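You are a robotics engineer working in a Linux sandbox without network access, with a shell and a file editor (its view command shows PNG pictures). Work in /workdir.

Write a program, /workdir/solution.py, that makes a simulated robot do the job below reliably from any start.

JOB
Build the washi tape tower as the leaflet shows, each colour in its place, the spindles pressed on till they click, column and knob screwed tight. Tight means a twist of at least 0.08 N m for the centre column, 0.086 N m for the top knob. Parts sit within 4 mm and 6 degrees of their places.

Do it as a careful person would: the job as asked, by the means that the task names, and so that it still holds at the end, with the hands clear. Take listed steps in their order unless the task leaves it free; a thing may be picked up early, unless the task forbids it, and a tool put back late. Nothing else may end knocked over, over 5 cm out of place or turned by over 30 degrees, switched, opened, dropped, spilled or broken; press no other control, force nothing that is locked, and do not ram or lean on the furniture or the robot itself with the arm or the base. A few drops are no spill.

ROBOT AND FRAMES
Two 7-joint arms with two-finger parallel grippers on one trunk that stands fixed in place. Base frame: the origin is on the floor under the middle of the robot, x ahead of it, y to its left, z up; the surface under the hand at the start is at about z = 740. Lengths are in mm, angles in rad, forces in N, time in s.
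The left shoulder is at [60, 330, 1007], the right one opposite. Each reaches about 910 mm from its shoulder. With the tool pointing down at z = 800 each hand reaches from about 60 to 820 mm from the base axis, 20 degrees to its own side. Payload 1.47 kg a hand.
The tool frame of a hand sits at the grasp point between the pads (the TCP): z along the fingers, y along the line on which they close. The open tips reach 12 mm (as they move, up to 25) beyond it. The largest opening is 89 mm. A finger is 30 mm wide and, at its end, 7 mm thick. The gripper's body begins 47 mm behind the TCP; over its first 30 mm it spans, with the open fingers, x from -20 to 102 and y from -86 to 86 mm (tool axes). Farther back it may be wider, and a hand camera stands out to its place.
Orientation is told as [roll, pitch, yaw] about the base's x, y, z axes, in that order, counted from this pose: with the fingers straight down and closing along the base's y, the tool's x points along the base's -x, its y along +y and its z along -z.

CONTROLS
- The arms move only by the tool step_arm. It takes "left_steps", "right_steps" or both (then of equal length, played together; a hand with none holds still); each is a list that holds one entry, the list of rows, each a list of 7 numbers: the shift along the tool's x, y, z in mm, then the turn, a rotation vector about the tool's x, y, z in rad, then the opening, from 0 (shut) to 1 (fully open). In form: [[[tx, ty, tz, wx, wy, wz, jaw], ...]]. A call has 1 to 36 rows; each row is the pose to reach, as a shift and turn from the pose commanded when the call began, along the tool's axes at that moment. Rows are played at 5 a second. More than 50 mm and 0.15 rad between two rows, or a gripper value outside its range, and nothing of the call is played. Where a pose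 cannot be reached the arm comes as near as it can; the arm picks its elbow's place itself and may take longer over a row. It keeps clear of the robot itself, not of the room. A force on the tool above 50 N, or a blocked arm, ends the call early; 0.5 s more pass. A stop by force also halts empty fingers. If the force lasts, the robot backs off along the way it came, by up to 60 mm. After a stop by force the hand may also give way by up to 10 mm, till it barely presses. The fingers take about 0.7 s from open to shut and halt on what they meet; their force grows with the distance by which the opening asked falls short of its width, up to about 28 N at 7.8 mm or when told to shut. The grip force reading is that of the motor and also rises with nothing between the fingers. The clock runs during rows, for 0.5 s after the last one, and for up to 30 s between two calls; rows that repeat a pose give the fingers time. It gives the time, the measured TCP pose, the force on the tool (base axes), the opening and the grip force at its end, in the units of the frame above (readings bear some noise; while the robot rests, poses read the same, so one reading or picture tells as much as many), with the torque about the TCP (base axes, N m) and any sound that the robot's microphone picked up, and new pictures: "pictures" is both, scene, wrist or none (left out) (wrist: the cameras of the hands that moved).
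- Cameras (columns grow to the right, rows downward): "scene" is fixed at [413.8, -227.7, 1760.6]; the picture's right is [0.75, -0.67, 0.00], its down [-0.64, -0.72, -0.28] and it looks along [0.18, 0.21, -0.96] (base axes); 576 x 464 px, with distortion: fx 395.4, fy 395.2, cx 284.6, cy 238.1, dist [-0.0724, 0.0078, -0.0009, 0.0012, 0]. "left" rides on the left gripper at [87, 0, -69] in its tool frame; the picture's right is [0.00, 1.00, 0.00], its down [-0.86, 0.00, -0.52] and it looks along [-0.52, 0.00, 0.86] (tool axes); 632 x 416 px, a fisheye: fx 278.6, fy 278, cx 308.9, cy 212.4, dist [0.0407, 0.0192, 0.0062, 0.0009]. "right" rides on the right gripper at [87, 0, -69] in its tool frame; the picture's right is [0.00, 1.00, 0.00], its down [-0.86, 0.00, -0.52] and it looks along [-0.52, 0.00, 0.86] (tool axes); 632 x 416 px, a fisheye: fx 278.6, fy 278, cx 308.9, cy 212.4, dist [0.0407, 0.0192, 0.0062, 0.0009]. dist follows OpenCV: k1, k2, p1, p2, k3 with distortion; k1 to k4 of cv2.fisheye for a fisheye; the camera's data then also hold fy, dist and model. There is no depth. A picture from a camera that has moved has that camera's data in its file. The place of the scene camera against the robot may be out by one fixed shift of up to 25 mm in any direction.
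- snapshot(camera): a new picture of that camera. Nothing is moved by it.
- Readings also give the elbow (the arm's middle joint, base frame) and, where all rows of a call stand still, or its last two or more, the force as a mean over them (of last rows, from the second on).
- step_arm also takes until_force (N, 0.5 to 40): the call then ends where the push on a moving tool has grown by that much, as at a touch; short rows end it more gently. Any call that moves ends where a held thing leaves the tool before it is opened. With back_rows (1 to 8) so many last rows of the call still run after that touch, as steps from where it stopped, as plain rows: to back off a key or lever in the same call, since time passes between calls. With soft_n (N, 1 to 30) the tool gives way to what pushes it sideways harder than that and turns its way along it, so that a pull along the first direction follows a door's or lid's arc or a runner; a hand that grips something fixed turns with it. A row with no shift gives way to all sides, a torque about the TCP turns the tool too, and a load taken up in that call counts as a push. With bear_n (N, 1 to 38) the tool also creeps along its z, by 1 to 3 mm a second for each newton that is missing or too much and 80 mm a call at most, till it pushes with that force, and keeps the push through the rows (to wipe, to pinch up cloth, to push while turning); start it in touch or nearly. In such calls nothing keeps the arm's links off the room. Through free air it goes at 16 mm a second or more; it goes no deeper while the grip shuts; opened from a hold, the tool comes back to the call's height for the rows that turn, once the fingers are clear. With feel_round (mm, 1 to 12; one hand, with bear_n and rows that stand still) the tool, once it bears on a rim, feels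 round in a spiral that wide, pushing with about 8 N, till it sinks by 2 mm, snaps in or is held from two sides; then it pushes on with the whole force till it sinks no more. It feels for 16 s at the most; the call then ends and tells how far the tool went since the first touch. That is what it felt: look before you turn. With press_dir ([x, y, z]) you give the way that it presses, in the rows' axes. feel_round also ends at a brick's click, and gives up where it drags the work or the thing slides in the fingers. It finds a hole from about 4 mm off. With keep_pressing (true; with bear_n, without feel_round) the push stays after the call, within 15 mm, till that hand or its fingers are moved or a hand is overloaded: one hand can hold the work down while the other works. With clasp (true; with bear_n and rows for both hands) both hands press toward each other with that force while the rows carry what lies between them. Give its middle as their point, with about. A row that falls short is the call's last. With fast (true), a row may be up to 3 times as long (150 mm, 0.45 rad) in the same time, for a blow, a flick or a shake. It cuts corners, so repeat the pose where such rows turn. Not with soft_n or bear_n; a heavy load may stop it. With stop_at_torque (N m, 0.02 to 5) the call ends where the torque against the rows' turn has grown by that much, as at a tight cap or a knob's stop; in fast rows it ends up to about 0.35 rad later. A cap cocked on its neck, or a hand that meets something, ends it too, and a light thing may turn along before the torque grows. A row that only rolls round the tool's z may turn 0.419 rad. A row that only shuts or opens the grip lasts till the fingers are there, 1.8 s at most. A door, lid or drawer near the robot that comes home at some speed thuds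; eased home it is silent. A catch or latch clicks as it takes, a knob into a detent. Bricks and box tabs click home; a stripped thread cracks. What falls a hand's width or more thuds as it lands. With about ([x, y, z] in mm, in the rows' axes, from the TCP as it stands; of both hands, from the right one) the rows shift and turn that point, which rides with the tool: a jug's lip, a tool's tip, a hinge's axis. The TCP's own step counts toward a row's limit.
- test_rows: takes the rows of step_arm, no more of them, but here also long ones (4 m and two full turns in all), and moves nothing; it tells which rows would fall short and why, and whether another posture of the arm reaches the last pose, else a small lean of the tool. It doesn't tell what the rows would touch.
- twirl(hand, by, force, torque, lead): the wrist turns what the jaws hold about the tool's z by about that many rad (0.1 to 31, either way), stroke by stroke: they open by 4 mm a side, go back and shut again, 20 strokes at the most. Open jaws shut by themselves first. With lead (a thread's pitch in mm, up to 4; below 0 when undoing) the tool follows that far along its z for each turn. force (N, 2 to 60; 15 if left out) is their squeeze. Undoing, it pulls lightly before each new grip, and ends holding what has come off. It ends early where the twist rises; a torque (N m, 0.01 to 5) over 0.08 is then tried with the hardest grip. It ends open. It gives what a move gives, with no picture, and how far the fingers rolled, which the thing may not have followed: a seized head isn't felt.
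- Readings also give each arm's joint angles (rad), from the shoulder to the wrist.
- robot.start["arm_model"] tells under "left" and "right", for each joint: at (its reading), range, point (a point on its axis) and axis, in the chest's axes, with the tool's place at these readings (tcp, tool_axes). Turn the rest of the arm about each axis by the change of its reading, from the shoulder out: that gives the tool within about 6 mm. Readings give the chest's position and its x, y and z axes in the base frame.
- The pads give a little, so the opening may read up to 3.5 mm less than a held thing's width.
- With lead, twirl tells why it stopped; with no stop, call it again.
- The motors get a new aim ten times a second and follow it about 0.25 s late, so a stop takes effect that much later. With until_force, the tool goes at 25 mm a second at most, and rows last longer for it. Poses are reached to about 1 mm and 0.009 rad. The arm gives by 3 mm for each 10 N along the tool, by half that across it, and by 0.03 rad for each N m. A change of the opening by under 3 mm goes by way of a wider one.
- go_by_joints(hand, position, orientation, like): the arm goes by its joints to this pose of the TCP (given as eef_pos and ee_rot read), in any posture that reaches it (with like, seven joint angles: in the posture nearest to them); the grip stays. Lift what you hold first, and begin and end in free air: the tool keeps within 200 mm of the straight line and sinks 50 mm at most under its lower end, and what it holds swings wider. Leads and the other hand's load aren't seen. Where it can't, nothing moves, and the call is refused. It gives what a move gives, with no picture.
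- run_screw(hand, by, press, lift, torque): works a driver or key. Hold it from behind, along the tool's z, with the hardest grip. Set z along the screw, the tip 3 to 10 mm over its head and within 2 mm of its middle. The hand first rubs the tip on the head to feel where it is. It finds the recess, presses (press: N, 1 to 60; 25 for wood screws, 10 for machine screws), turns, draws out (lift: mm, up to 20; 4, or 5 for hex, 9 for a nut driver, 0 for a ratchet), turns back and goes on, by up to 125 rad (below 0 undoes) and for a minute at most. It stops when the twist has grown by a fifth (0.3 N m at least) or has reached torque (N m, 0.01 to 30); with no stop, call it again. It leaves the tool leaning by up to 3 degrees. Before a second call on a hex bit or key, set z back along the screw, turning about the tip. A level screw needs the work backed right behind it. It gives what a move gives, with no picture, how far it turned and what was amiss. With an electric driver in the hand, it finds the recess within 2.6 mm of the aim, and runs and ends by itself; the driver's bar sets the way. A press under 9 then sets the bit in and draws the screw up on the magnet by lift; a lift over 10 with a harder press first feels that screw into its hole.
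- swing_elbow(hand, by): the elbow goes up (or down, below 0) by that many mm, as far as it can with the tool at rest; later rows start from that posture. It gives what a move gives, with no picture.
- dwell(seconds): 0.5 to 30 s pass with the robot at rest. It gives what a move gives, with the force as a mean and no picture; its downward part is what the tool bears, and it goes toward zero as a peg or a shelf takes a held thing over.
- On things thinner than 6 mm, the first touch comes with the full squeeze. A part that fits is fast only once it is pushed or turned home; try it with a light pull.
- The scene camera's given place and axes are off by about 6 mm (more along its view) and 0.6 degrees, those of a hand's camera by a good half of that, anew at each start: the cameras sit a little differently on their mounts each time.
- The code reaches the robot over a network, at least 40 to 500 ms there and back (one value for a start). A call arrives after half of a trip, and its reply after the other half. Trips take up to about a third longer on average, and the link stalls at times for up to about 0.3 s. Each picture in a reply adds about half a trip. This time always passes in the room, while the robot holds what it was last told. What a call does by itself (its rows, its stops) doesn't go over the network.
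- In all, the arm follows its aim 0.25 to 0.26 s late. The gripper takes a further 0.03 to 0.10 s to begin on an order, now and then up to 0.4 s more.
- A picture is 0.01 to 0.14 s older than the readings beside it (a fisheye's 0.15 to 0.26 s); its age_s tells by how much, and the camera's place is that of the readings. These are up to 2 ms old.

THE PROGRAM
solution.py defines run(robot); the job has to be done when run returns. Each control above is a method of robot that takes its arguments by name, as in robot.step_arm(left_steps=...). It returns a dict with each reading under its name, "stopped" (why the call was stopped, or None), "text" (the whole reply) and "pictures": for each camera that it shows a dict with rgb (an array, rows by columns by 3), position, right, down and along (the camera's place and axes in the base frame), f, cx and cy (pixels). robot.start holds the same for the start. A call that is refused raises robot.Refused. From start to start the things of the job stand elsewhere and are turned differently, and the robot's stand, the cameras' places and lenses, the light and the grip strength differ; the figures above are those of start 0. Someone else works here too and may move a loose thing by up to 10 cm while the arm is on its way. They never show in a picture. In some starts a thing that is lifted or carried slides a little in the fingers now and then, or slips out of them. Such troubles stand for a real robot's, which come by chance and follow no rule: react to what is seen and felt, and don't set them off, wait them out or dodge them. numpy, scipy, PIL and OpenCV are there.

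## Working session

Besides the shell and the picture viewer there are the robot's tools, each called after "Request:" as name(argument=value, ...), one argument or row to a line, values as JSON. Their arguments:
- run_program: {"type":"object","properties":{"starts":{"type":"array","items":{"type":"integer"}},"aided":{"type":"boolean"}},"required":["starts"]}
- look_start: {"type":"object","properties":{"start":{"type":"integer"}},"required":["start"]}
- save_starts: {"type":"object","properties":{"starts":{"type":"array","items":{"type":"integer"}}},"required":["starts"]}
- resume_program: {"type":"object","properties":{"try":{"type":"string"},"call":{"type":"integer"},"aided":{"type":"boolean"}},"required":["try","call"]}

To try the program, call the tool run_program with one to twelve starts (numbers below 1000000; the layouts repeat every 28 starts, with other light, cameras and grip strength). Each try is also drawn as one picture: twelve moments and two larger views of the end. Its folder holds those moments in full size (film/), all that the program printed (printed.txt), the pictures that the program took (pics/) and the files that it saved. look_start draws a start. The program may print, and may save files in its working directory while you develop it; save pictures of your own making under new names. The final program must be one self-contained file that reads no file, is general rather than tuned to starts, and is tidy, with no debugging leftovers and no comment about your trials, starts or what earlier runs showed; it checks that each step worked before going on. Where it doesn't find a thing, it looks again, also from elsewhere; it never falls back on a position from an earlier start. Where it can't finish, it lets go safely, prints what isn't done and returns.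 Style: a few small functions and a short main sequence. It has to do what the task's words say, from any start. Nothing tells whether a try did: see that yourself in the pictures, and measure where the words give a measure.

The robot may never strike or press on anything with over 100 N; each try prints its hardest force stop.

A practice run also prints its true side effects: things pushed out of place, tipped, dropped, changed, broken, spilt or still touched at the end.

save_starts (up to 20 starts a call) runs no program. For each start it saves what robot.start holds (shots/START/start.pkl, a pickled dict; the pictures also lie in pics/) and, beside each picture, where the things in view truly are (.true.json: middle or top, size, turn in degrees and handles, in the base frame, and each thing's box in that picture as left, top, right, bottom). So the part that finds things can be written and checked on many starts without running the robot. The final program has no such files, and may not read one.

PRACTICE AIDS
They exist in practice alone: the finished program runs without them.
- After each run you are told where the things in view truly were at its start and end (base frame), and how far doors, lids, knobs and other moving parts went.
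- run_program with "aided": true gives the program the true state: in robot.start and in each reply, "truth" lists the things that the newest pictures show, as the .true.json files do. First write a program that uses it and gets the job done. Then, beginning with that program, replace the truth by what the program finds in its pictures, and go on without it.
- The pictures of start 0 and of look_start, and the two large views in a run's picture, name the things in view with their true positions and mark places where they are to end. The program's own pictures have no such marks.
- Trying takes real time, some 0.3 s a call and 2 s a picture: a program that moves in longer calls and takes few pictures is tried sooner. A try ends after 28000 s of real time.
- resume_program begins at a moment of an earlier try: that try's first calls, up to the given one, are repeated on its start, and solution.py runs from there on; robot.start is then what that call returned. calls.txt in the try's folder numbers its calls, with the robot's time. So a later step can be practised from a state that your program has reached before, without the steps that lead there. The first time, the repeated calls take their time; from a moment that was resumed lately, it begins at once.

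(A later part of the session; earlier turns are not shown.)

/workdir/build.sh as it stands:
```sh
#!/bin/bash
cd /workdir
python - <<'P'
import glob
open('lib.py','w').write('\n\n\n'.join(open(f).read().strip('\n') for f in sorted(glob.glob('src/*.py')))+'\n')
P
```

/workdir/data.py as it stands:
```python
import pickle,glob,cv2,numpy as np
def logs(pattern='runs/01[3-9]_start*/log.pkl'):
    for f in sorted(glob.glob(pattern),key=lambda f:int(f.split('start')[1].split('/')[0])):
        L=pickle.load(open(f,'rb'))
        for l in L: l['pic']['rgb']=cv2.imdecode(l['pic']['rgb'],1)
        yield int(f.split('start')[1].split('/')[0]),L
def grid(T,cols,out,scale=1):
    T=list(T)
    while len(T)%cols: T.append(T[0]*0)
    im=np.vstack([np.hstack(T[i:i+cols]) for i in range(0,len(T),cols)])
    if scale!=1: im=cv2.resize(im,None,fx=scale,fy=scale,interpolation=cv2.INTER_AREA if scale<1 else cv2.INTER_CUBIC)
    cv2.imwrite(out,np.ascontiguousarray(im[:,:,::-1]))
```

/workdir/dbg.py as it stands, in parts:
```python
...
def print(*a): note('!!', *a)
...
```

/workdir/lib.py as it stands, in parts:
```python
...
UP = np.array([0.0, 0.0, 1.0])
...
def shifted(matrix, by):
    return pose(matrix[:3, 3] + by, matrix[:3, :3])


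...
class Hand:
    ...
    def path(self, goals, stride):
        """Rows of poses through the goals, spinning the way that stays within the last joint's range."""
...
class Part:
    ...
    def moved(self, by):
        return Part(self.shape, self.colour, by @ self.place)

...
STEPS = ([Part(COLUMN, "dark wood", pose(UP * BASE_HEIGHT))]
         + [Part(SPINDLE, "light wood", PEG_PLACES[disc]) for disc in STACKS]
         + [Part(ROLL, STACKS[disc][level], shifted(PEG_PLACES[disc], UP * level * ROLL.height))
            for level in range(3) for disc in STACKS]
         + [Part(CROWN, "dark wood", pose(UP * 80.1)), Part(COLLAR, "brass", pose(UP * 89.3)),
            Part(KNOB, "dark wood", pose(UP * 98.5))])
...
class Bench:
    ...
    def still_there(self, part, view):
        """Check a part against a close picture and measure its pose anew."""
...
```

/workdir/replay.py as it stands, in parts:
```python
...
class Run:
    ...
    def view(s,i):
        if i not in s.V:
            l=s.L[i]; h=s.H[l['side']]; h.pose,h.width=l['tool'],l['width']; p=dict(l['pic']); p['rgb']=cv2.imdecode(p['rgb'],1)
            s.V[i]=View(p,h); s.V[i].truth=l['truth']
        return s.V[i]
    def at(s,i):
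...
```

```bash
cd /workdir && cat src/70_act.py src/80_main.py && cat dbg.py inj.py
```

```text
# ---------------------------------------------------------------- handling

SIDESTEPS = [pose(offset) for offset in [0 * UP, *1.1 * ring(6)[[0, 3, 1, 4, 2, 5]], *2.1 * ring(12)[1::2]]]
TWISTS = [pose(axes=turn(UP * angle)) for angle in (0, 0.025, -0.025, 0.05, -0.05)]
# For each shape, the tips that it has to go over: their height above the base's foot, how far past them
# it must get to be on, how the hand feels for them, and with what push.
ENTRIES = {COLUMN: [(36.0, 5.0, SIDESTEPS, 3)], SPINDLE: [(36.0, 5.0, SIDESTEPS, 3)], ROLL: [(80.0, 7.0, SIDESTEPS, 3)],
           CROWN: [(106.6, 4.0, SIDESTEPS, 3), (91.3, 4.0, TWISTS, 6)],
           COLLAR: [(106.6, 4.0, SIDESTEPS, 3)], KNOB: [(106.6, 1.9, SIDESTEPS, 3)]}
CLOSE_UP_BIAS = np.array([0.4, 0, 0])  # a held part lies this much nearer the camera than its outline suggests


def choose_part(bench, step):
    """The part to take up next for a step, with a grasp; a neighbour that is in the way goes first."""
    parts = sorted((part for part in bench.loose if part.kind == step.kind),
                   key=lambda part: 200 * tilt_of(part.place) + np.linalg.norm(part.middle - bench.base[:3, 3]))
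    if not parts:
        raise Setback(f"the {step.name} is not to be seen")
    bench.focus = parts[0].middle
    gaps = {other: np.linalg.norm(other.middle - bench.focus) - other.shape.reach - parts[0].shape.reach
            for other in bench.loose if other not in parts}
    for part in parts + [other for other in sorted(gaps, key=gaps.get) if gaps[other] < 50]:
        grasp = plan_grasp(bench, part, step)
        if grasp:
            bench.focus = part.middle
            return part, grasp
    raise Setback(f"the fingers cannot get at the {step.name}")


def grips(hand, shape):
    return -5 < hand.width - HOLDS[shape][0] < 2


def pick_up(bench, step):
    """Look at the chosen part from close by, grip it and check the grip."""
    part, (hand, tool, load, gap) = choose_part(bench, step)
    width, planned = HOLDS[part.shape][0], part.place
    view = bench.use(hand).look(tool, bench.clear_height() + 25, opening=width + gap)
    if not bench.still_there(part, view) or np.linalg.norm(part.middle - bench.focus) > 4:
        raise Setback(f"the {part.name} is not where it was")
    tool = part.place @ np.linalg.inv(planned) @ tool
    frame = tool @ load.place
    rise = intrusion(bench.heights(part)[0], tool, gripper_points(width, gap)) + TIP_MARGIN
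    tool = shifted(tool, UP * np.clip(rise, 0, 3))
    for way in ([hand.raised(tool, hand.aim[2, 3] - 10), shifted(tool, 30 * UP)], [tool]):
        if not hand.settle(*way, within=1.2, until_force=7):
            raise Setback(f"the fingers met something on their way to the {part.name}")
    hand.move(opening=0)
    if not grips(hand, part.shape):
        raise Setback(f"the fingers did not get hold of the {part.name}")
    held = np.linalg.inv(hand.pose) @ frame
    lean = rotation_vector(held[:3, :3] @ load.place[:3, :3].T) * [0, 1, 0]
    hand.load = Part(*part.kind, pose(held[:3, 3] * [1, 0, 1], turn(lean) @ load.place[:3, :3]))
    bench.loose.remove(part)


def check_load(hand, view):
    """Measure how the part sits in the fingers; tells whether it was seen.

    It counts as having slid, or as having swung too, only where that fits the picture clearly better."""
    load, pads = hand.load, hand.pose @ pose(UP * 16)
    place = hand.pose @ load.place

    def attempt(swing, drop, spread):
        start = shifted(pads @ pose(axes=turn([0, swing, 0])) @ np.linalg.inv(pads) @ place, -UP * drop)
        found, support, _ = refined(load.shape, start, [view], spread, hand.pose[:3, :3], reaches=(4, 3, 2, 2))
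        return support * np.sqrt(colour_fit(*load.kind, found, [view], shaded=True)), found

    options = [(*attempt(0, 0, [0.5, 0.2, 0.1, 0.003, 0.005, 0.003]), 1.0)]
    options += [(*attempt(0, drop, [2, 0.2, 3, 0.003, 0.005, 0.003]), 0.85) for drop in (0, 4, 9)]
    options += [(*attempt(swing, drop, [2, 0.2, 3, 0.003, 0.1, 0.003]), 0.72)
                for drop in (0, 4, 9) for swing in (0, -0.2, 0.2)]
    quality, place, _ = max(options, key=lambda option: option[0] * option[2])
    if quality > 0.2:
        load.place = shifted(np.linalg.inv(hand.pose) @ place, CLOSE_UP_BIAS)
    return quality > 0.2


def carry(bench, hand, goal):
    """Take the held part high above its goal; returns a picture from there."""
    load, bench.focus = hand.load, goal[:3, 3]
    tool, corners = goal @ np.linalg.inv(load.place), apply(load.place, load.shape.corners)
    hang = max(25, *(-(corners @ axes[2, :3]).min() for axes in (tool, hand.pose)))
    return hand.look(tool, bench.clear_height() + hang)


def approach(hand, goal, height):
    """Bring the held part straight down to this height over its goal."""
    tool = goal @ np.linalg.inv(hand.load.place)
    if not hand.settle(hand.raised(tool, hand.aim[2, 3] - 10), shifted(tool, UP * height), within=2, until_force=7):
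        raise Setback(f"the {hand.load.name} met something on its way down")


def height_over(hand, goal):
    return (hand.pose @ hand.load.place - goal)[2, 3]


def lower(hand, goal, height, force, stride):
    """Let the held part down to this height over its goal, or until it meets something; returns the height reached."""
    hand.move(shifted(hand.aim, UP * (height - height_over(hand, goal))), until_force=force, stride=stride)
    if not grips(hand, hand.load.shape):
        raise Setback(f"the {hand.load.name} slipped out")
    return height_over(hand, goal)


def thread_on(hand, goal, entry, depth, search, force):
    """Lower the held part over a tip at this height above its goal.

    Where it rubs on the chamfer it gets a firmer push; where it lands on the rim the hand feels round."""
    hold = np.linalg.inv(hand.load.place)
    for offset in search:
        hand.settle(shifted(goal @ offset @ hold, UP * (entry + 2)), point=hand.load.place[:3, 3])
        height = lower(hand, goal, entry - depth - 2.5, force, 0.8)
        if entry - depth <= height < entry - 1.2:
            height = lower(hand, goal, entry - depth - 2.5, force + 3, 0.8)
        if height < entry - depth:
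            return goal @ offset
    raise Setback(f"the {hand.load.name} does not go on")


def click_home(hand, goal):
    for force in (12, 16, 22):
        lower(hand, goal, -0.4 * force, force, 1.5)
        if "snap" in hand.reply["text"]:
            return
    raise Setback(f"the {hand.load.name} does not click")


def slide_home(hand, goal):
    if not any(lower(hand, goal, -1.5, force, 3) < 1.5 for force in (4, 6, 9)):
        raise Setback(f"the {hand.load.name} does not go home")


def screw_tight(hand, goal):
    """Turn the held part down its thread until the twist rises to its torque; if it jams or spins, undo it."""
    if lower(hand, goal, -2, 3, 0.8) < 0.5:
        raise Setback(f"the {hand.load.name} has missed its thread")
    turned = 0.0
    for _ in range(4):
        reply = hand.twirl(by=25, lead=1, force=25, torque=SCREWED[hand.load.shape])
        turned += reply["fingers rolled"]
        if "torque" in (reply["stopped"] or ""):
            if turned > 2 * np.pi:
                return
            break
    hand.twirl(by=-4 * np.pi, lead=-1, force=25)
    raise Setback(f"the {hand.load.name} does not get tight")


def release(bench, hand):
    hand.load = None
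    hand.move(opening=hand.width + RELEASE_GAP)
    hand.move(hand.raised(hand.aim, bench.clear_height() + 25))


def line_up(bench, hand, step, goal):
    """Over the tower, measure both it and the held part; returns the goal as it now lies."""
    load, on_base = hand.load, np.linalg.inv(bench.base) @ goal
    view = carry(bench, hand, goal)
    if not check_load(hand, view):
        raise Setback(f"the {load.name} is not in the fingers as it should be")
    if not bench.tower_at(bench.base, [view], [load.moved(hand.pose).piece]):
        raise Setback("the tower is not where it was")
    if best_placing(bench, hand, load, [bench.base @ on_base], step, bench.heights(), hand.pose) is None:
        raise Setback(f"the {load.name} has shifted in the fingers")
    return bench.base @ on_base


def fit(bench, hand, step, goal):
    """Put the held part on its seat and make sure of it: by the twist, by the click or by a picture."""
    goal = line_up(bench, hand, step, goal)
    approach(hand, goal, ENTRIES[step.shape][0][0] - step.place[2, 3] + 5)
    for entry, *manner in ENTRIES[step.shape]:
        goal = thread_on(hand, goal, entry - step.place[2, 3], *manner)
    if step.shape in FASTENED:
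        (screw_tight if step.shape in SCREWED else click_home)(hand, goal)
    else:
        slide_home(hand, shifted(goal, UP * min(shortfall(hand.load, goal, bench.heights()[0]), 6)))
    release(bench, hand)
    if step.shape not in FASTENED and not bench.on_seat(step, hand.look()):
        raise Setback(f"the {step.name} is not to be seen on its seat")
    bench.built.append(step)


def set_aside(bench, hand, goal):
    """Put the held part on a free spot, to be taken up again with a better grip."""
    load, axes = hand.load, hand.load.place[:3, :3]
    seen = check_load(hand, carry(bench, hand, goal))
    if not np.allclose(load.place[:3, :3], axes, atol=0.1):
        raise Setback(f"the {load.name} has swung in the fingers")
    approach(hand, goal, shortfall(load, goal, bench.heights()[0]) + (5 if seen else 25))
    lower(hand, goal, -8, 2.5, 1)
    bench.loose.append(Part(*load.kind, goal))
    release(bench, hand)


def put_down(bench, hand, step):
    """Take the held part to the step's seat if this grip allows it, or else to a free spot."""
    goal, seat = plan_placing(bench, hand, step)
    if seat:
        fit(bench, hand, seat, goal)
    else:
        set_aside(bench, hand, goal)


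def recover(bench, step):
    """After a setback, find out whether a part is still in the fingers, and where everything else is."""
    hand = bench.active
    if hand.load:
        hand.move(opening=0)
        if not grips(hand, hand.load.shape):
            hand.load, bench.focus = None, hand.pose[:3, 3]
    if not hand.load:
        release(bench, hand)
        hand = bench.use(min(bench.hands, key=lambda hand: np.linalg.norm(hand.shoulder - bench.focus)))
    views = bench.search_near(hand, bench.focus)
    if step.kind in bench.missing() and any(bench.on_seat(step, view) for view in views):
        if step.shape in FASTENED:
            bench.loose.append(step.moved(shifted(bench.base, 3 * UP)))
        else:
            bench.built.append(step)
    if bench.missing() and not hand.load:
        bench.search_table()
# ---------------------------------------------------------------- the job

def prepare(bench):
    for _ in range(3):
        try:
            return bench.get_bearings()
        except Setback as setback:
            print(f"Looking again: {setback}.")
    raise Setback("the work place could not be made out")


def carry_out(bench, step):
    """Get the step's part onto its seat, by way of free spots where one grip will not do."""
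    failures = 0
    for bench.round in range(24):
        try:
            if failures:
                recover(bench, step)
            if step not in bench.built and not bench.active.load:
                pick_up(bench, step)
                failures = 0
            if bench.active.load:
                put_down(bench, bench.active, step if failures < 2 else None)
            failures = 0
        except Setback as setback:
            print(f"Trying again: {setback}.")
            failures += 1
        if step in bench.built:
            return
    raise Setback(f"the {step.name} could not be fitted")


def withdraw(bench):
    """Set down what is still held and take the hand out of the way."""
    hand = bench.active
    with contextlib.suppress(Setback):
        if hand.load:
            put_down(bench, hand, None)
    if hand.load:
        hand.move(shifted(hand.aim, UP * (TABLE_TOP - hand.aim[2, 3])), until_force=3)
        release(bench, hand)
    with contextlib.suppress(Setback):
        hand.park()


def run(robot):
    bench = Bench(robot)
    try:
        prepare(bench)
        for step in STEPS:
            carry_out(bench, step)
        print("The tower is built.")
    except (Setback, robot.Refused) as setback:
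        print(f"Stopped: {setback}. Not done: {', '.join(step.name for step in STEPS if step not in bench.built)}.")
    withdraw(bench)


# ---- development only: logging
import builtins, pickle, time, traceback
LOG, TRACE, _n, RATE, CUR, B, FURN = [], [], [0], [], [None], [], []
def note(*a): TRACE.append(' '.join(map(str, a)))
def print(*a): note('!!', *a)
def _wrap_robot(robot):
    class Spy:
        start, Refused = robot.start, robot.Refused
        def __getattr__(self, name):
            def call(**kw):
                try: r = getattr(robot, name)(**kw)
                except robot.Refused as e:
                    note('   REFUSED', name, str(e)[:200]); raise
                _n[0] += 1
                side = kw.get('hand') or ('left' if 'left_steps' in kw else 'right')
                extra = [l[:170] for l in r['text'].split('\n') if l and 'joints allow' not in l and not l.startswith(('left_', 'right_', 'chest', 'time_s')) and 'picture' not in l and 'truth' not in l]
                rows = len(kw[side + '_steps'][0]) if name == 'step_arm' else name
                if name != 'snapshot': note(f"      #{_n[0]} t{r['time_s']:.0f} {side[0]} {rows} {'uf' if 'until_force' in kw else ''}", r[side + '_eef_pos'], 'w', r[side + '_width'], 'F', r[side + '_force'], 'j', np.round(r[side + '_joint angles'], 1), *extra)
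                return r
            return call
    return Spy()
def _truth(view, shape, place):
    m = apply(place, shape.middle); T = [t for t in view.truth if shape.name in t['name']]
    if not T: return ''
    t = min(T, key=lambda t: np.linalg.norm(m - t['centre'])); c = np.array(t['centre'])
    if shape is CROWN: c = c - 12.5 * heading(np.radians(t['yaw'] - 90))
    if shape is BASE: c = c - 6 * UP
    return f"err{(m - c).round(1)} tilt{np.degrees(tilt_of(place)):.0f}/{t['tilt']}"
_read = Hand.read
def read(self, reply, aim=None):
    _read(self, reply, aim)
    if aim is not None and not self.arrived and not reply['stopped'] and (np.linalg.norm((self.pose - aim)[:2, 3]) > 3 or abs((self.pose - aim)[2, 3]) > 7 or not np.allclose(self.pose[:3, :3], aim[:3, :3], atol=0.04)):
        note('   SHORT', (self.pose - aim)[:3, 3].round(1), rotation_vector(self.pose[:3, :3] @ aim[:3, :3].T).round(3), 'slack%.0f' % self.slack(aim))
    return reply
Hand.read = read
_look = Hand.look
def look(self, *a, **k):
    v = _look(self, *a, **k); v.truth = self.reply.get('truth') or []; v.n = len(LOG)
    pic = dict(v.lens); pic['rgb'] = cv2.imencode('.png', pic['rgb'])[1]
    LOG.append(dict(side=self.side, tool=self.pose, width=self.width, pic=pic, truth=v.truth, call=_n[0], mount=self.mount, white=self.white,
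                    load=self.load and (self.load.shape.name, self.load.colour, self.load.place), base=B[0].base, built=len(B[0].built),
                    loose=[(p.shape.name, p.colour, p.place) for p in B[0].loose], furniture=FURN and FURN[-1]))
    return v
Hand.look = look
_align, _floor = align, floor_map
def align(*a, **k):
    r = _align(*a, **k); RATE.append(r[1]); return r
def floor_map(*a): FURN.append(a); return _floor(*a)
_still = Bench.still_there
def still(self, part, view):
    m = part.middle; r = _still(self, part, view); h = view.hand
    note(f" {'pick' if part in self.loose else ' seat'} #{_n[0]} v{view.n} {part.name} {h.side[0]} {part.middle.round()} q{part.quality:.2f} d{np.linalg.norm(part.middle - m):.1f}", _truth(view, *part.piece), 'lean%.0f' % np.degrees(np.linalg.norm(h.split(h.pose)[1])))
    return r
Bench.still_there = still
_check = check_load
def check_load(hand, view):
    old = hand.load.place; RATE.clear(); r = _check(hand, view)
    d = hand.load.place @ np.linalg.inv(old)
    note(f"  load #{_n[0]} v{view.n} {hand.load.name} w{hand.width} su{RATE[0]:.2f}/{max(RATE[1:4]):.2f}/{max(RATE[4:]):.2f} d{(apply(hand.load.place, hand.load.shape.middle) - apply(old, hand.load.shape.middle)).round(1)} r{np.degrees(rotation_vector(d[:3, :3])[1]):.1f}", _truth(view, hand.load.shape, hand.pose @ hand.load.place))
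    return r
_tower = Bench.tower_at
def tower_at(self, base, views, *a):
    old = self.base; r = _tower(self, base, views, *a)
    note(f"  tower su{RATE[-1]:.2f} d{(self.base - old)[:2, 3].round(1)} r{np.degrees(rotation_vector(self.base[:3, :3] @ old[:3, :3].T)[2]):.1f}", _truth(views[0], BASE, self.base)); return r
Bench.tower_at = tower_at
_lower = lower
def lower(hand, goal, height, force, stride):
    try: return _lower(hand, goal, height, force, stride)
    finally:
        foot = (np.linalg.inv(B[0].base) @ hand.pose @ hand.load.place)[:3, 3]; seat = CUR[0].place[:3, 3]
        note(f"   low #{_n[0]} {CUR[0].name} {(foot - seat).round(1)} F{force} {'stop' if hand.reply['stopped'] else ''}")
_carry = carry_out
def carry_out(bench, step):
    CUR[0] = step; note('STEP', step.name, '#%d' % _n[0], 'cpu%.0f' % time.process_time()); _carry(bench, step)
_find = find_parts
def find_parts(views, kinds, *a, **k):
    r = _find(views, kinds, *a, **k)
    note(' found', len(r), 'of', len(kinds), f'v{views[0].n}', *[f'{p.name}{p.middle[:2].round()}q{p.quality:.2f}t{np.degrees(tilt_of(p.place)):.0f}' for p in r if len(kinds) < 8 or p.quality < .35 or p.shape is KNOB]); return r
_init = Bench.__init__
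def init(self, robot): B.append(self); _init(self, robot)
Bench.__init__ = init
_cal = Bench.calibrate
def cal(self, hand, views):
    m = hand.mount
    try: _cal(self, hand, views)
    finally: note(' calib', hand.side, 'su%.2f' % RATE[-1], (np.linalg.inv(m) @ hand.mount)[:3, 3].round(1), self.base[:2, 3].round(1))
Bench.calibrate = cal
_run = run
def run(robot):
    np.set_printoptions(suppress=True, linewidth=200)
    try: _run(_wrap_robot(robot))
    except Exception: note('!!', traceback.format_exc())
    pickle.dump(LOG, open('log.pkl', 'wb'))
    open('trace.txt', 'w').write('\n'.join(TRACE) + '\n')
    builtins.print(len(B[0].built), 'built;', sum(l.startswith('!!') for l in TRACE) - 1, 'setbacks')

# ---- development only: injected faults
_DONE = set()
def _once(k):
    if k in _DONE: return False
    _DONE.add(k); note('!! INJECT', k); return True
def _move_base(bench, x, y, a):
    old = bench.base; bench.base = shifted(old, (x, y, 0)) @ pose(axes=turn(UP * np.radians(a))); return bench.base @ np.linalg.inv(old)
_line_up = line_up
def line_up(bench, hand, step, goal):
    k = STEPS.index(step)
    if k == 2 and _once('base before spindle'): goal = _move_base(bench, -60, 70, -25) @ goal
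    goal = _line_up(bench, hand, step, goal)
    if k == 0 and _once('base during column'): goal = _move_base(bench, -45, -30, 15) @ goal
    if k == 7 and _once('base during pink'): goal = _move_base(bench, -30, 50, 0) @ goal
    if k == 15 and _once('base during knob'): goal = _move_base(bench, -50, 20, 10) @ goal
    if k in (8, 11, 14) and _once(f'drop {step.name}'):
        if k == 11: hand.move(shifted(hand.aim, (-14, 25, 0)))
        if k == 14: hand.move(shifted(hand.aim, (6, 8, 0)))
        hand.move(opening=hand.width + 8); hand.move(opening=0); raise Setback('injected drop')
    return goal
```

```bash
cd /workdir && grep -v '^      #' runs/023_start25/trace.txt | cut -c1-230 | sed -n 40,200p | head -170
```

```text
  load #106 v29 spindle w27.4 su0.65/0.66/0.66 d[-0.1  0.1 -0. ] r0.0 err[-0.7 -0.2  0.2] tilt0/0
  tower su0.62 d[-0.2  0.1] r0.1 err[-0.4  0.3 -0. ] tilt0/0
   low #112 spindle [-0.2  0.1  4.2] F3 
   low #113 spindle [ 0.   0.4 -0.5] F12 
STEP purple roll #115 cpu54
 pick #117 v30 purple roll r [754.   3. 756.] q0.65 d0.5 err[-0.2  0.4  0.5] tilt0/0 lean23
  load #125 v31 purple roll w43.5 su0.68/0.69/0.69 d[ 0.  0. -0.] r-0.0 err[ 0.3 -0.5 -0.3] tilt0/0
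  tower su0.79 d[ 0.3 -0.4] r-0.0 err[-0.1 -0.1 -0. ] tilt0/0
   low #131 purple roll [-0.1  0.3 45.7] F3 
   low #132 purple roll [-0.3  0.1 -0.4] F4 
  seat #135 v32 purple roll r [657. -83. 780.] q0.47 d0.3 err[-0.1 -0.7  0.5] tilt0/0 lean23
STEP green roll #135 cpu55
 pick #140 v33 green roll l [557. 201. 756.] q0.51 d0.3 err[-0.1  0.3  0.5] tilt0/0 lean0
  load #145 v34 green roll w43.7 su0.70/0.75/0.78 d[-0.6  0.  -0. ] r-0.1 err[-0.1  0.6 -0.8] tilt0/0
  tower su0.77 d[0.2 0.5] r-0.0 err[ 0.1  0.4 -0. ] tilt0/0
   low #148 green roll [ 0.3  0.3 46. ] F3 
   low #149 green roll [ 1.1 -0.4 -0.9] F4 
  seat #152 v35 green roll l [582. -38. 780.] q0.48 d0.8 err[-0.4  0.   0.5] tilt0/0 lean0
STEP red roll #152 cpu57
!! Trying again: the red roll is not to be seen.
  tower su0.75 d[-0.1 -0.1] r0.0 err[ 0.   0.3 -0.1] tilt0/0
 found 0 of 1 v36
  seat #162 v36 red roll r [657.   4. 780.] q0.14 d0.7 err[ 0.2 85.8  0.4] tilt0/0 lean11
  seat #162 v37 red roll r [659.   5. 780.] q0.44 d1.8 err[ 1.9 86.9  0.4] tilt0/0 lean11
STEP pink roll #162 cpu58
 pick #164 v39 pink roll r [423.  75. 747.] q0.70 d0.6 err[-0.7  0.1  0.5] tilt0/0 lean0
  load #170 v40 pink roll w42.7 su0.76/0.76/0.76 d[ 0.2 -0.  -0. ] r-0.1 err[-0.3  0.   0.1] tilt0/1
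  tower su0.53 d[0.5 1.3] r-0.0 err[ 0.5  1.6 -0. ] tilt0/0
!! INJECT base during pink
   low #173 pink roll [-0.6 -0.1 40.8] F3 stop
   low #175 pink roll [ 0.7 -0.5 40.6] F3 stop
   low #177 pink roll [-0.8 -0.2 40.7] F3 stop
   low #179 pink roll [ 1.1  1.7 40.6] F3 stop
   low #182 pink roll [-0.7 -1.1 40.8] F3 stop
   low #184 pink roll [ 0.   1.5 40.4] F3 stop
   low #186 pink roll [-0.4 -0.9 40.6] F3 stop
   low #188 pink roll [ 2.3 -0.4 40.5] F3 stop
   low #193 pink roll [ 0.8  1.1 40.7] F3 stop
   low #198 pink roll [-0.9  1.5 40.6] F3 stop
   low #200 pink roll [-1.9 -0.2 40.5] F3 stop
   low #205 pink roll [-1.2 -2.  40.7] F3 stop
   low #209 pink roll [ 0.8 -1.7 40.7] F3 stop
!! Trying again: the pink roll does not go on.
  tower su0.09 d[0. 0.] r0.0 err[-29.5  51.6  -0. ] tilt0/0
  tower su0.66 d[ 29.3 -51.2] r0.2 err[-0.1  0.3 -0. ] tilt0/0
 found 1 of 1 v41 blue roll[ 769. -144.]q0.59t0
  load #217 v44 pink roll w42.7 su0.76/0.79/0.80 d[ 0.1 -0.   0. ] r0.1 err[0.3 0.  0.2] tilt0/1
  tower su0.80 d[ 0.2 -0.2] r-0.1 err[ 0.   0.1 -0. ] tilt0/0
   low #220 pink roll [ 0.3  0.  30.9] F3 
   low #221 pink roll [ 0.1  0.2 -0.3] F4 
  seat #224 v45 pink roll r [657. -82. 795.] q0.52 d0.1 err[-0.1 -0.2  0.5] tilt0/0 lean0
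STEP white roll #224 cpu62
 pick #229 v46 white roll l [620. 272. 753.] q0.73 d0.3 err[ 0.2 -0.  -0.4] tilt15/14 lean15
  load #235 v47 white roll w43.3 su0.64/0.68/0.68 d[-0.3  0.1 -0. ] r-0.0 err[ 0.4  0.4 -0.7] tilt0/1
  tower su0.61 d[-0.1  0.2] r0.0 err[-0.   0.3 -0. ] tilt0/0
!! INJECT drop white roll
!! Trying again: injected drop.
  tower su0.66 d[-0.1 -0.1] r-0.1 err[-0.1  0.2 -0.1] tilt0/0
 found 0 of 1 v48
  seat #249 v48 white roll r [581. -39. 795.] q0.65 d0.9 err[ 0.2 -0.2  0.4] tilt0/0 lean12
STEP orange roll #249 cpu66
 pick #253 v51 orange roll l [741. 278. 752.] q0.60 d0.5 err[0.7 0.1 0.1] tilt13/12 lean13
  load #258 v52 orange roll w43.6 su0.62/0.64/0.64 d[-0.2  0.  -0. ] r-0.1 err[-0.2  0.6  0.4] tilt0/2
  tower su0.71 d[-0.   0.2] r0.1 err[-0.1  0.5 -0.1] tilt0/0
   low #262 orange roll [ 0.1  0.2 31.6] F3 
   low #263 orange roll [ 0.4  0.3 -2.9] F4 
  seat #266 v53 orange roll l [657.   5. 795.] q0.27 d0.2 err[ 0.7 -0.1 15.4] tilt0/0 lean0
!! Trying again: the orange roll is not to be seen on its seat.
  tower su0.69 d[-0.1 -0. ] r-0.0 err[-0.2  0.4 -0.1] tilt0/0
 found 0 of 1 v54
  seat #274 v54 orange roll l [656.   5. 795.] q0.34 d0.5 err[ 0.4 -0.2 15.4] tilt0/0 lean11
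STEP black roll #274 cpu69
 pick #276 v57 black roll l [690. 153. 757.] q0.44 d0.6 err[0.6 0.6 0.8] tilt7/0 lean6
  load #281 v58 black roll w43.7 su0.43/0.44/0.62 d[-1.1 -0.1  0.6] r4.6 err[-0.1  0.2 -0.5] tilt4/7
  tower su0.60 d[-0.1  0.2] r0.1 err[-0.3  0.6 -0.1] tilt0/0
!! Trying again: the black roll has shifted in the fingers.
  tower su0.64 d[0.4 0. ] r-0.1 err[ 0.1  0.6 -0.1] tilt0/0
 found 1 of 1 v59 blue roll[ 769. -144.]q0.54t0
  load #291 v62 black roll w43.7 su0.63/0.66/0.68 d[ 0. -0. -0.] r0.0 err[-0.4  0.2 -1. ] tilt0/3
  tower su0.57 d[-0.5 -0. ] r-0.0 err[-0.4  0.6 -0.1] tilt0/0
   low #294 black roll [ 0.3  0.1 16. ] F3 
   low #295 black roll [ 0.1  0.2 -0.4] F4 
  seat #298 v63 black roll l [656. -82. 810.] q0.39 d0.2 err[0.4 0.4 0.4] tilt0/0 lean6
STEP blue roll #298 cpu72
 pick #301 v64 blue roll r [ 769. -144.  756.] q0.57 d0.8 err[-0.4  0.4  0.5] tilt0/0 lean11
  load #308 v65 blue roll w41.9 su0.78/0.77/0.77 d[ 0.4  0.  -0. ] r-0.1 err[ 0.2 -0.1  0.1] tilt0/0
  tower su0.68 d[ 0.5 -0.4] r-0.2 err[ 0.1  0.2 -0.1] tilt0/0
!! INJECT drop blue roll
!! Trying again: injected drop.
  tower su0.70 d[-0.2  0. ] r0.2 err[-0.1  0.2 -0.1] tilt0/0
 found 1 of 1 v66 blue roll[551.  27.]q0.50t0
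 pick #322 v69 blue roll r [551.  27. 756.] q0.64 d0.5 err[ 0.4 -0.4  0.5] tilt0/180 lean0
  load #327 v70 blue roll w43.7 su0.74/0.76/0.77 d[-0.2  0.  -0. ] r-0.0 err[ 0.5 -0.3 -0.4] tilt0/180
  tower su0.67 d[0.1 0.1] r0.1 err[ 0.   0.4 -0.1] tilt0/0
   low #333 blue roll [ 0.1  0.4 15.9] F3 
   low #334 blue roll [-0.2 -0.1 -0.4] F4 
  seat #337 v71 blue roll r [582. -39. 810.] q0.53 d0.2 err[-0.1 -0.5  0.4] tilt0/180 lean1
STEP yellow roll #337 cpu76
 pick #339 v72 yellow roll r [415. -29. 747.] q0.74 d0.2 err[ 0.5 -0.5  0.5] tilt0/0 lean0
  load #344 v73 yellow roll w43.0 su0.79/0.79/0.80 d[-0.4  0.  -0. ] r-0.1 err[-0.7 -0.1 -0.3] tilt0/0
  tower su0.67 d[-0.1 -0. ] r0.0 err[-0.   0.3 -0.1] tilt0/0
   low #350 yellow roll [-0.5 -0.4 16.4] F3 
   low #351 yellow roll [-0.8  0.8 -1.8] F4 
  seat #354 v74 yellow roll r [657.   5. 810.] q0.15 d0.7 err[-0.  -0.6 15.4] tilt0/0 lean1
!! Trying again: the yellow roll is not to be seen on its seat.
  tower su0.64 d[-0.4  0.5] r-0.2 err[-0.4  0.8 -0.1] tilt0/0
 found 0 of 1 v75
  seat #364 v75 yellow roll l [656.   5. 810.] q0.23 d0.5 err[-0.5 -0.5 15.4] tilt0/0 lean11
  seat #364 v76 yellow roll l [656.   6. 810.] q0.25 d1.4 err[-0.7  0.4 15.4] tilt0/0 lean11
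  seat #364 v77 yellow roll l [657.   6. 810.] q0.25 d1.3 err[-0.3  0.4 15.4] tilt0/0 lean11
  tower su0.65 d[ 0.3 -0.4] r0.1 err[-0.1  0.5 -0.2] tilt0/0
 found 3 of 4 v78 crown[ 697. -244.]q0.52t0 knob[ 470. -190.]q0.57t1 collar[ 518. -284.]q0.62t0
!! Trying again: the yellow roll is not to be seen.
  tower su0.69 d[-0.1  0.1] r0.1 err[-0.2  0.5 -0.2] tilt0/0
 found 0 of 1 v86
  seat #384 v86 yellow roll l [657.   6. 810.] q0.23 d0.7 err[-0.2 -0.5 15.3] tilt0/0 lean11
  seat #384 v87 yellow roll l [657.   6. 810.] q0.25 d1.2 err[-0.3  0.  15.3] tilt0/0 lean11
  seat #384 v88 yellow roll l [657.   6. 810.] q0.26 d1.2 err[-0.4  0.  15.3] tilt0/0 lean11
  tower su0.65 d[ 0.1 -0. ] r0.0 err[-0.1  0.5 -0.1] tilt0/0
 found 3 of 4 v89 crown[ 697. -244.]q0.48t0 knob[ 471. -189.]q0.57t0 collar[ 518. -284.]q0.63t0
!! Trying again: the yellow roll is not to be seen.
  tower su0.66 d[-0.1 -0.1] r-0.1 err[-0.2  0.4 -0.2] tilt0/0
 found 0 of 1 v97
  seat #403 v97 yellow roll l [657.   6. 810.] q0.28 d1.0 err[-0.1 -0.3 15.3] tilt0/0 lean12
STEP crown #403 cpu108
 pick #406 v100 crown r [ 697. -244.  754.] q0.50 d0.3 err[-0.1  0.4  0.7] tilt0/0 lean0
  load #412 v101 crown w26.0 su0.88/0.89/0.89 d[-0.  -0.  -0.1] r-0.0 err[-0.4 -0.2  0.7] tilt0/0
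  tower su0.54 d[0.3 0.2] r0.1 err[ 0.1  0.6 -0.1] tilt0/0
   low #415 crown [ 0.1 -0.1 20.6] F3 
   low #417 crown [0.4 0.1 4.4] F6 
   low #418 crown [-0.4 -0.1 -0.2] F4 
  seat #421 v102 crown r [632. -38. 834.] q0.53 d0.3 err[-0.7 -0.2  0.5] tilt0/0 lean0
STEP collar #421 cpu109
 pick #422 v103 collar r [ 518. -284.  754.] q0.71 d0.4 err[0.2 0.8 0.6] tilt0/0 lean0
  load #428 v104 collar w23.9 su0.84/0.86/0.86 d[-0.3  0.  -0. ] r-0.0 err[ 0.2 -0.2  0.1] tilt0/0
  tower su0.74 d[ 0.1 -0.3] r-0.1 err[ 0.1  0.4 -0.1] tilt0/0
!! INJECT drop collar
!! Trying again: injected drop.
  tower su0.67 d[-0.2  0.2] r0.0 err[-0.1  0.6 -0.2] tilt0/0
 found 0 of 1 v105
  seat #441 v105 collar r [632. -38. 843.] q0.05 d0.3 err[-17.3 -28.2   0.7] tilt0/180 lean12
  seat #441 v106 collar r [632. -39. 843.] q0.06 d0.1 err[-17.1 -28.5   0.7] tilt0/180 lean12
  seat #441 v107 collar r [632. -39. 843.] q0.05 d0.3 err[-17.3 -28.5   0.7] tilt0/180 lean12
  tower su0.65 d[ 0.2 -0.1] r0.1 err[ 0.1  0.5 -0.2] tilt0/0
 found 1 of 2 v108 knob[ 470. -189.]q0.63t0
!! Trying again: the collar is not to be seen.
  tower su0.67 d[-0.1 -0. ] r0.1 err[ 0.1  0.5 -0.2] tilt0/0
 found 0 of 1 v116
  seat #460 v116 collar r [631. -38. 843.] q0.06 d0.7 err[-17.6 -28.4   0.7] tilt0/180 lean12
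  seat #460 v117 collar r [631. -39. 843.] q0.08 d0.7 err[-17.6 -28.8   0.7] tilt0/180 lean12
  seat #460 v118 collar r [632. -38. 843.] q0.04 d0.9 err[-16.8 -27.6   0.7] tilt0/180 lean12
  tower su0.62 d[-0.1  0.3] r-0.1 err[-0.   0.8 -0.2] tilt0/0
 found 1 of 2 v119 knob[ 470. -189.]q0.56t0
!! Trying again: the collar is not to be seen.
  tower su0.68 d[-0.1 -0.2] r0.0 err[-0.1  0.6 -0.3] tilt0/0
 found 0 of 1 v127
  seat #480 v127 collar r [632. -38. 843.] q0.05 d0.3 err[-17.4 -28.3   0.6] tilt0/180 lean11
  seat #480 v128 collar r [631. -39. 843.] q0.08 d0.6 err[-17.5 -28.8   0.6] tilt0/180 lean11
  seat #480 v129 collar r [632. -37. 843.] q0.04 d1.0 err[-17.1 -27.4   0.6] tilt0/180 lean11
  tower su0.64 d[ 0.2 -0.2] r0.0 err[ 0.2  0.4 -0.3] tilt0/0
 found 1 of 2 v130 knob[ 470. -190.]q0.59t0
```

```bash
cd /workdir && cat replay.py t_seat.py rep.py ed.py; ls runs | tail -30; df -h /workdir | tail -1
```

```text
from dev import *
import types
np.set_printoptions(suppress=True,linewidth=200,precision=2)
SH={s.name:s for s in (COLUMN,SPINDLE,ROLL,CROWN,COLLAR,KNOB)}
class Run:
    def __init__(s,name):
        s.name=name; s.L=pickle.load(open(f'runs/{name}/log.pkl','rb'))
        st=pickle.load(open(f"shots/{int(name.split('start')[1])%28}/start.pkl",'rb'))
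        s.bench=b=Bench(types.SimpleNamespace(start=st)); s.H={h.side:h for h in b.hands}
        for h in b.hands:
            l=[l for l in s.L if l['side']==h.side and l['white'] is not None]
            if l: h.mount,h.white=l[-1]['mount'],l[-1]['white']
        s.V={}
    def view(s,i):
        if i not in s.V:
            l=s.L[i]; h=s.H[l['side']]; h.pose,h.width=l['tool'],l['width']; p=dict(l['pic']); p['rgb']=cv2.imdecode(p['rgb'],1)
            s.V[i]=View(p,h); s.V[i].truth=l['truth']
        return s.V[i]
    def at(s,i):
        b,l=s.bench,s.L[i]
        if b.mat is None:
            if s.L[-1].get('furniture'): b.mat,s.leaflet=s.L[-1]['furniture']
            else:
                V=[s.view(k) for k in range(8)]; b.mat=find_mat(V); s.leaflet=find_leaflet([v for v in V if v.tool[0,3]>600],b.mat)
            b.floor=floor_map(b.mat,s.leaflet)
        b.base=l['base']; b.built=STEPS[:l['built']]; b.loose=[Part(SH[n],c,p) for n,c,p in l['loose']]
        h=b.active=s.H[l['side']]; h.pose=h.aim=l['tool']; h.width=l['width']
        h.load=l['load'] and Part(SH[l['load'][0]],*l['load'][1:])
        return b
from replay import *
import re,os
f='view/seats.pkl'
out=[]
for d in sorted(glob.glob('runs/020_start*')):
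    r=Run(d[5:])
    T=open(d+'/trace.txt').read().split('\n')
    seen=set()
    for l in T:
        m=re.match(r'  seat #\d+ v(\d+)',l)
        if not m: continue
        i=int(m.group(1)); k=r.L[i]['built']
        if k in seen: continue
        seen.add(k)
        b=r.at(i); v=r.view(i); row=[d[9:],i,STEPS[k].name]
        def q(step):
            part=step.moved(b.base); b.still_there(part,v)
            c=[colour_fit(*part.kind,part.place,[v],light=x) for x in (1,.8,.6)]
            return [part.quality/np.sqrt(c[0]),*c,np.linalg.norm(part.middle-step.moved(b.base).middle)]
        row.append(q(STEPS[k]))
        b.built=STEPS[:k+1]
        nxt=k+3 if k<10 else (k+1 if k>=12 else None)
        row.append(q(STEPS[nxt]) if nxt else None)
        out.append(row)
    del r
pickle.dump(out,open(f,'wb'))
for name in [s.name for s in STEPS[4:15]]:
    P=np.array([r[3] for r in out if r[2]==name]); N=np.array([r[4] for r in out if r[2]==name and r[4]])
    print(name.ljust(12),'min',P.min(0),'med',np.median(P,0),'| next max',N.max(0) if len(N) else '')
import sys,glob,re,numpy as np
for d in sorted(glob.glob(f'runs/{sys.argv[1]}_start*'),key=lambda d:int(d.split('start')[1])):
    if len(sys.argv)>2 and d.split('start')[1] not in sys.argv[2:]: continue
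    try: T=open(d+'/trace.txt').read().split('\n')
    except OSError: print(d,'no trace'); continue
    calls=[l for l in T if l.startswith('      #')]
    def low(tag,pat):
        v=[(float(re.search(pat,l).group(1)),l.split()[2]) for l in T if l.startswith(tag)]
        v=[x for x in v if x[0]>0.12]
        return '%.2f@%s'%min(v) if v else '-'
    rolled=[float(x) for l in calls for x in re.findall(r'fingers rolled: (-?[\d.]+)',l)]
    print('==',d[5:],*calls[-1].split()[:2],'pick',low(' pick',r' q([\d.]+)'),'seat',low('  seat',r' q([\d.]+)'),'tower',low('  tower',r'su([\d.]+)'),'lows',sum(l.startswith('   low') for l in T),'picks',sum(l.startswith(' pick') for l in T),'twirl',np.round(rolled).astype(int).tolist())
    n=''
    for i,l in enumerate(T):
        if l.startswith('      #'):
            n=l.split()[0]
            m=re.search(r'(heard: (?!snap).*|stopped: (?!the twist)(?!.*until_force)(?!.*push).*)',l)
            if m: print('    ',i+1,n,m.group(1)[:130])
        elif l.startswith(('!!','   SHORT','   REFUSED')) and 'is built' not in l or l.startswith(' found') and l.split()[1]!=l.split()[3]: print('    ',i+1,n,l.strip()[:150])
def sub(f,*pairs):
    f='src/'+f if not f.endswith('dbg.py') else f; s=open(f).read()
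    for a,b in pairs:
        if isinstance(a,tuple): i=s.index(a[0]); a=s[i:s.index(a[1],i) if a[1] else None]
        assert s.count(a)==1,(f,a,s.count(a)); s=s.replace(a,b)
    open(f,'w').write(s)
019_start9
020_start0
020_start10
020_start11
020_start12
020_start2
020_start21
020_start23
020_start4
020_start5
020_start6
020_start7
020_start8
021_start8
022_start12
022_start13
022_start14
022_start15
022_start16
022_start17
022_start18
022_start19
022_start20
022_start22
022_start23
022_start24
023_start24
023_start25
023_start26
023_start27
/dev/vda        252G  4.1G   78G   5% /
```

```bash
cd /workdir && ./build.sh && cat dev.py && cat > t_seat2.py <<'E'
from replay import *
import re,os,sys
# seat check on recorded search_near triples and on the close look after release
out=[]
for d in sorted(glob.glob('runs/02[0235]_start*')):
    if not os.path.exists(d+'/trace.txt') or d.endswith('023_start25'): continue
    r=Run(d[5:]); L=r.L
    cnt=0
    for i in range(14,len(L)-3):
        zs=[L[k]['tool'][2,3] for k in (i,i+1,i+2)]
        ps=np.array([L[k]['tool'][:2,3] for k in (i,i+1,i+2)])
        if min(zs)>945 and np.ptp(ps,axis=0).max()<25 and L[i]['built']>=4 and np.linalg.norm(ps[0]-L[i+3]['base'][:2,3])<110 and not L[i]['load']:
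            cnt+=1
            if cnt>3: break
            b=r.at(i); b.base=L[i+3]['base']; k=L[i]['built']; V=[r.view(j) for j in (i,i+1,i+2)]
            def q(step,dz=0):
                o=[]
                for v in V:
                    p=step.moved(shifted(b.base,UP*dz)); m=p.middle; b.still_there(p,v); o.append(p.quality*(np.linalg.norm(p.middle-m)<3))
                return np.round(o,2)
            for j in range(4,15):
                s=STEPS[j]
                pos = j<k and (j>=k-3 if k<=13 else j==k-1)
                neg = k<j<k+3 and j<13
                if pos:
                    b.built=[x for x in STEPS[:k] if x is not s]; print('POS',d[5:],i,s.name,q(s),'lower',q(s,-15))
                if neg:
                    b.built=STEPS[:k]; print('neg',d[5:],i,s.name,q(s))
    del r
E
timeout 550 python t_seat2.py 2>&1 | sort | head -120
```

```text
from lib import *
import lib, pickle, glob, time
from data import logs, grid
class FakeHand:
    def __init__(s,side): s.correction=np.zeros(10); s.side=side; s.white=None
def views_of(L):
    H={s:FakeHand(s) for s in('left','right')}
    for side,h in H.items():
        l=[l for l in L if l['side']==side][0]; p=l['pic']
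        h.mount=np.linalg.inv(l['tool'])@pose(p['position'],turn(rotation_vector(np.column_stack([p[n] for n in('right','down','along')]))))
    for l in L:
        h=H[l['side']]; h.pose=l['tool']; h.width=l['width']; l['view']=View(l['pic'],h)
    return H
def truth_of(L):
    T={}
    for l in L:
        for t in l['truth']: T[(t['name'],*t['centre'])]=t
    out=[]
    for t in T.values():
        if not any(o['name']==t['name'] and np.linalg.norm(np.subtract(o['centre'],t['centre']))<6 for o in out): out.append(t)
    return out
def overlay(view,pieces,half,n=280,hiders=(),centre=None):
    P=apply(pieces[0][1],pieces[0][0].middle) if centre is None else centre; d=unit(P-view.eye); r=unit(np.cross(d,UP)); u=np.cross(d,r)
    s=np.linspace(-half,half,n)
    im=cv2.remap(view.lens['rgb'],np.float32(view.pixels(P+s[None,:,None]*r+s[:,None,None]*u)),None,cv2.INTER_CUBIC)
    im=np.clip(im*(235/max(np.percentile(im,98),120)),0,255).astype(np.uint8)
    p,_,_=view.outline(pieces,hiders); q=p-view.eye; q=q*(np.linalg.norm(P-view.eye)/(q@d))[:,None]
    for a,b in zip(q@r,q@u): cv2.circle(im,(int(round((a+half)/2/half*(n-1))),int(round((b+half)/2/half*(n-1)))),1,(0,255,255),-1)
    return im
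def label(im,t):
    im=np.ascontiguousarray(im)
    for i,x in enumerate(t.split('\n')): cv2.putText(im,x,(3,13+14*i),0,0.45,(255,0,0),1)
    return im
POS 020_start7 47 orange roll [0.48 0.56 0.62] lower [0.16 0.23 0.38]
POS 020_start7 47 pink roll [0.19 0.23 0.23] lower [0.2  0.16 0.23]
POS 020_start7 47 white roll [0.53 0.56 0.65] lower [0.17 0.23 0.25]
POS 020_start8 58 crown [0.48 0.45 0.45] lower [0.23 0.2  0.17]
POS 022_start18 33 green roll [0.41 0.36 0.45] lower [0.28 0.22 0.34]
POS 022_start18 33 purple roll [0.53 0.49 0.46] lower [0.4  0.38 0.26]
POS 022_start23 54 black roll [0.58 0.47 0.44] lower [0.29 0.22 0.14]
POS 022_start23 54 blue roll [0.68 0.64 0.67] lower [0.21 0.2  0.31]
POS 022_start23 54 yellow roll [0.71 0.84 0.7 ] lower [0.23 0.44 0.32]
POS 023_start24 44 green roll [0.42 0.36 0.36] lower [0.29 0.2  0.24]
POS 023_start24 44 purple roll [0.59 0.4  0.56] lower [0.34 0.39 0.34]
POS 023_start24 44 red roll [0.43 0.49 0.51] lower [0.26 0.33 0.35]
POS 023_start24 55 green roll [0.44 0.37 0.37] lower [0.29 0.21 0.26]
POS 023_start24 55 purple roll [0.54 0.55 0.55] lower [0.34 0.37 0.34]
POS 023_start24 55 red roll [0.44 0.51 0.53] lower [0.23 0.31 0.38]
POS 023_start24 66 green roll [0.45 0.35 0.42] lower [0.3  0.2  0.25]
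POS 023_start24 66 purple roll [0.57 0.53 0.53] lower [0.37 0.37 0.32]
POS 023_start24 66 red roll [0.45 0.46 0.53] lower [0.28 0.31 0.43]
POS 023_start26 42 green roll [0.29 0.29 0.49] lower [0.16 0.17 0.3 ]
POS 023_start26 42 purple roll [0.41 0.48 0.5 ] lower [0.37 0.4  0.2 ]
POS 023_start26 42 red roll [0.44 0.5  0.65] lower [0.28 0.47 0.45]
POS 023_start26 53 green roll [0.28 0.24 0.52] lower [0.12 0.16 0.34]
POS 023_start26 53 purple roll [0.4  0.48 0.47] lower [0.35 0.29 0.2 ]
POS 023_start26 53 red roll [0.41 0.49 0.64] lower [0.25 0.46 0.44]
POS 023_start26 64 green roll [0.31 0.27 0.44] lower [0.16 0.17 0.29]
POS 023_start26 64 purple roll [0.41 0.5  0.49] lower [0.3  0.44 0.21]
POS 023_start26 64 red roll [0.4  0.53 0.55] lower [0.26 0.44 0.43]
POS 023_start27 42 green roll [0.34 0.33 0.5 ] lower [0.19 0.14 0.35]
POS 023_start27 42 purple roll [0.51 0.53 0.54] lower [0.33 0.4  0.29]
POS 023_start27 42 red roll [0.48 0.56 0.69] lower [0.32 0.27 0.47]
POS 023_start27 53 green roll [0.33 0.31 0.5 ] lower [0.16 0.11 0.34]
POS 023_start27 53 purple roll [0.51 0.53 0.51] lower [0.33 0.38 0.27]
POS 023_start27 53 red roll [0.48 0.51 0.68] lower [0.3  0.29 0.45]
POS 023_start27 64 green roll [0.35 0.34 0.49] lower [0.19 0.18 0.38]
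POS 023_start27 64 purple roll [0.5  0.55 0.5 ] lower [0.37 0.39 0.28]
POS 023_start27 64 red roll [0.49 0.54 0.57] lower [0.31 0.29 0.43]
neg 020_start7 47 blue roll [0.06 0.06 0.08]
neg 020_start7 47 yellow roll [0.08 0.16 0.11]
neg 020_start8 25 green roll [0.15 0.13 0.16]
neg 020_start8 25 red roll [0.12 0.13 0.2 ]
neg 022_start18 33 pink roll [0.09 0.1  0.11]
neg 022_start18 33 white roll [0.05 0.04 0.04]
neg 023_start24 44 orange roll [0.17 0.15 0.19]
neg 023_start24 44 white roll [0.05 0.06 0.07]
neg 023_start24 55 orange roll [0.17 0.15 0.18]
neg 023_start24 55 white roll [0.05 0.06 0.06]
neg 023_start24 66 orange roll [0.18 0.16 0.19]
neg 023_start24 66 white roll [0.08 0.07 0.07]
neg 023_start26 42 orange roll [0.16 0.21 0.22]
neg 023_start26 42 white roll [0.06 0.08 0.01]
neg 023_start26 53 orange roll [0.16 0.21 0.21]
neg 023_start26 53 white roll [0.07 0.08 0.01]
neg 023_start26 64 orange roll [0.16 0.2  0.2 ]
neg 023_start26 64 white roll [0.06 0.07 0.  ]
neg 023_start27 42 orange roll [0.19 0.14 0.12]
neg 023_start27 42 white roll [0.05 0.1  0.06]
neg 023_start27 53 orange roll [0.18 0.19 0.15]
neg 023_start27 53 white roll [0.06 0.08 0.05]
neg 023_start27 64 orange roll [0.2  0.18 0.19]
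neg 023_start27 64 white roll [0.07 0.1  0.  ]
```

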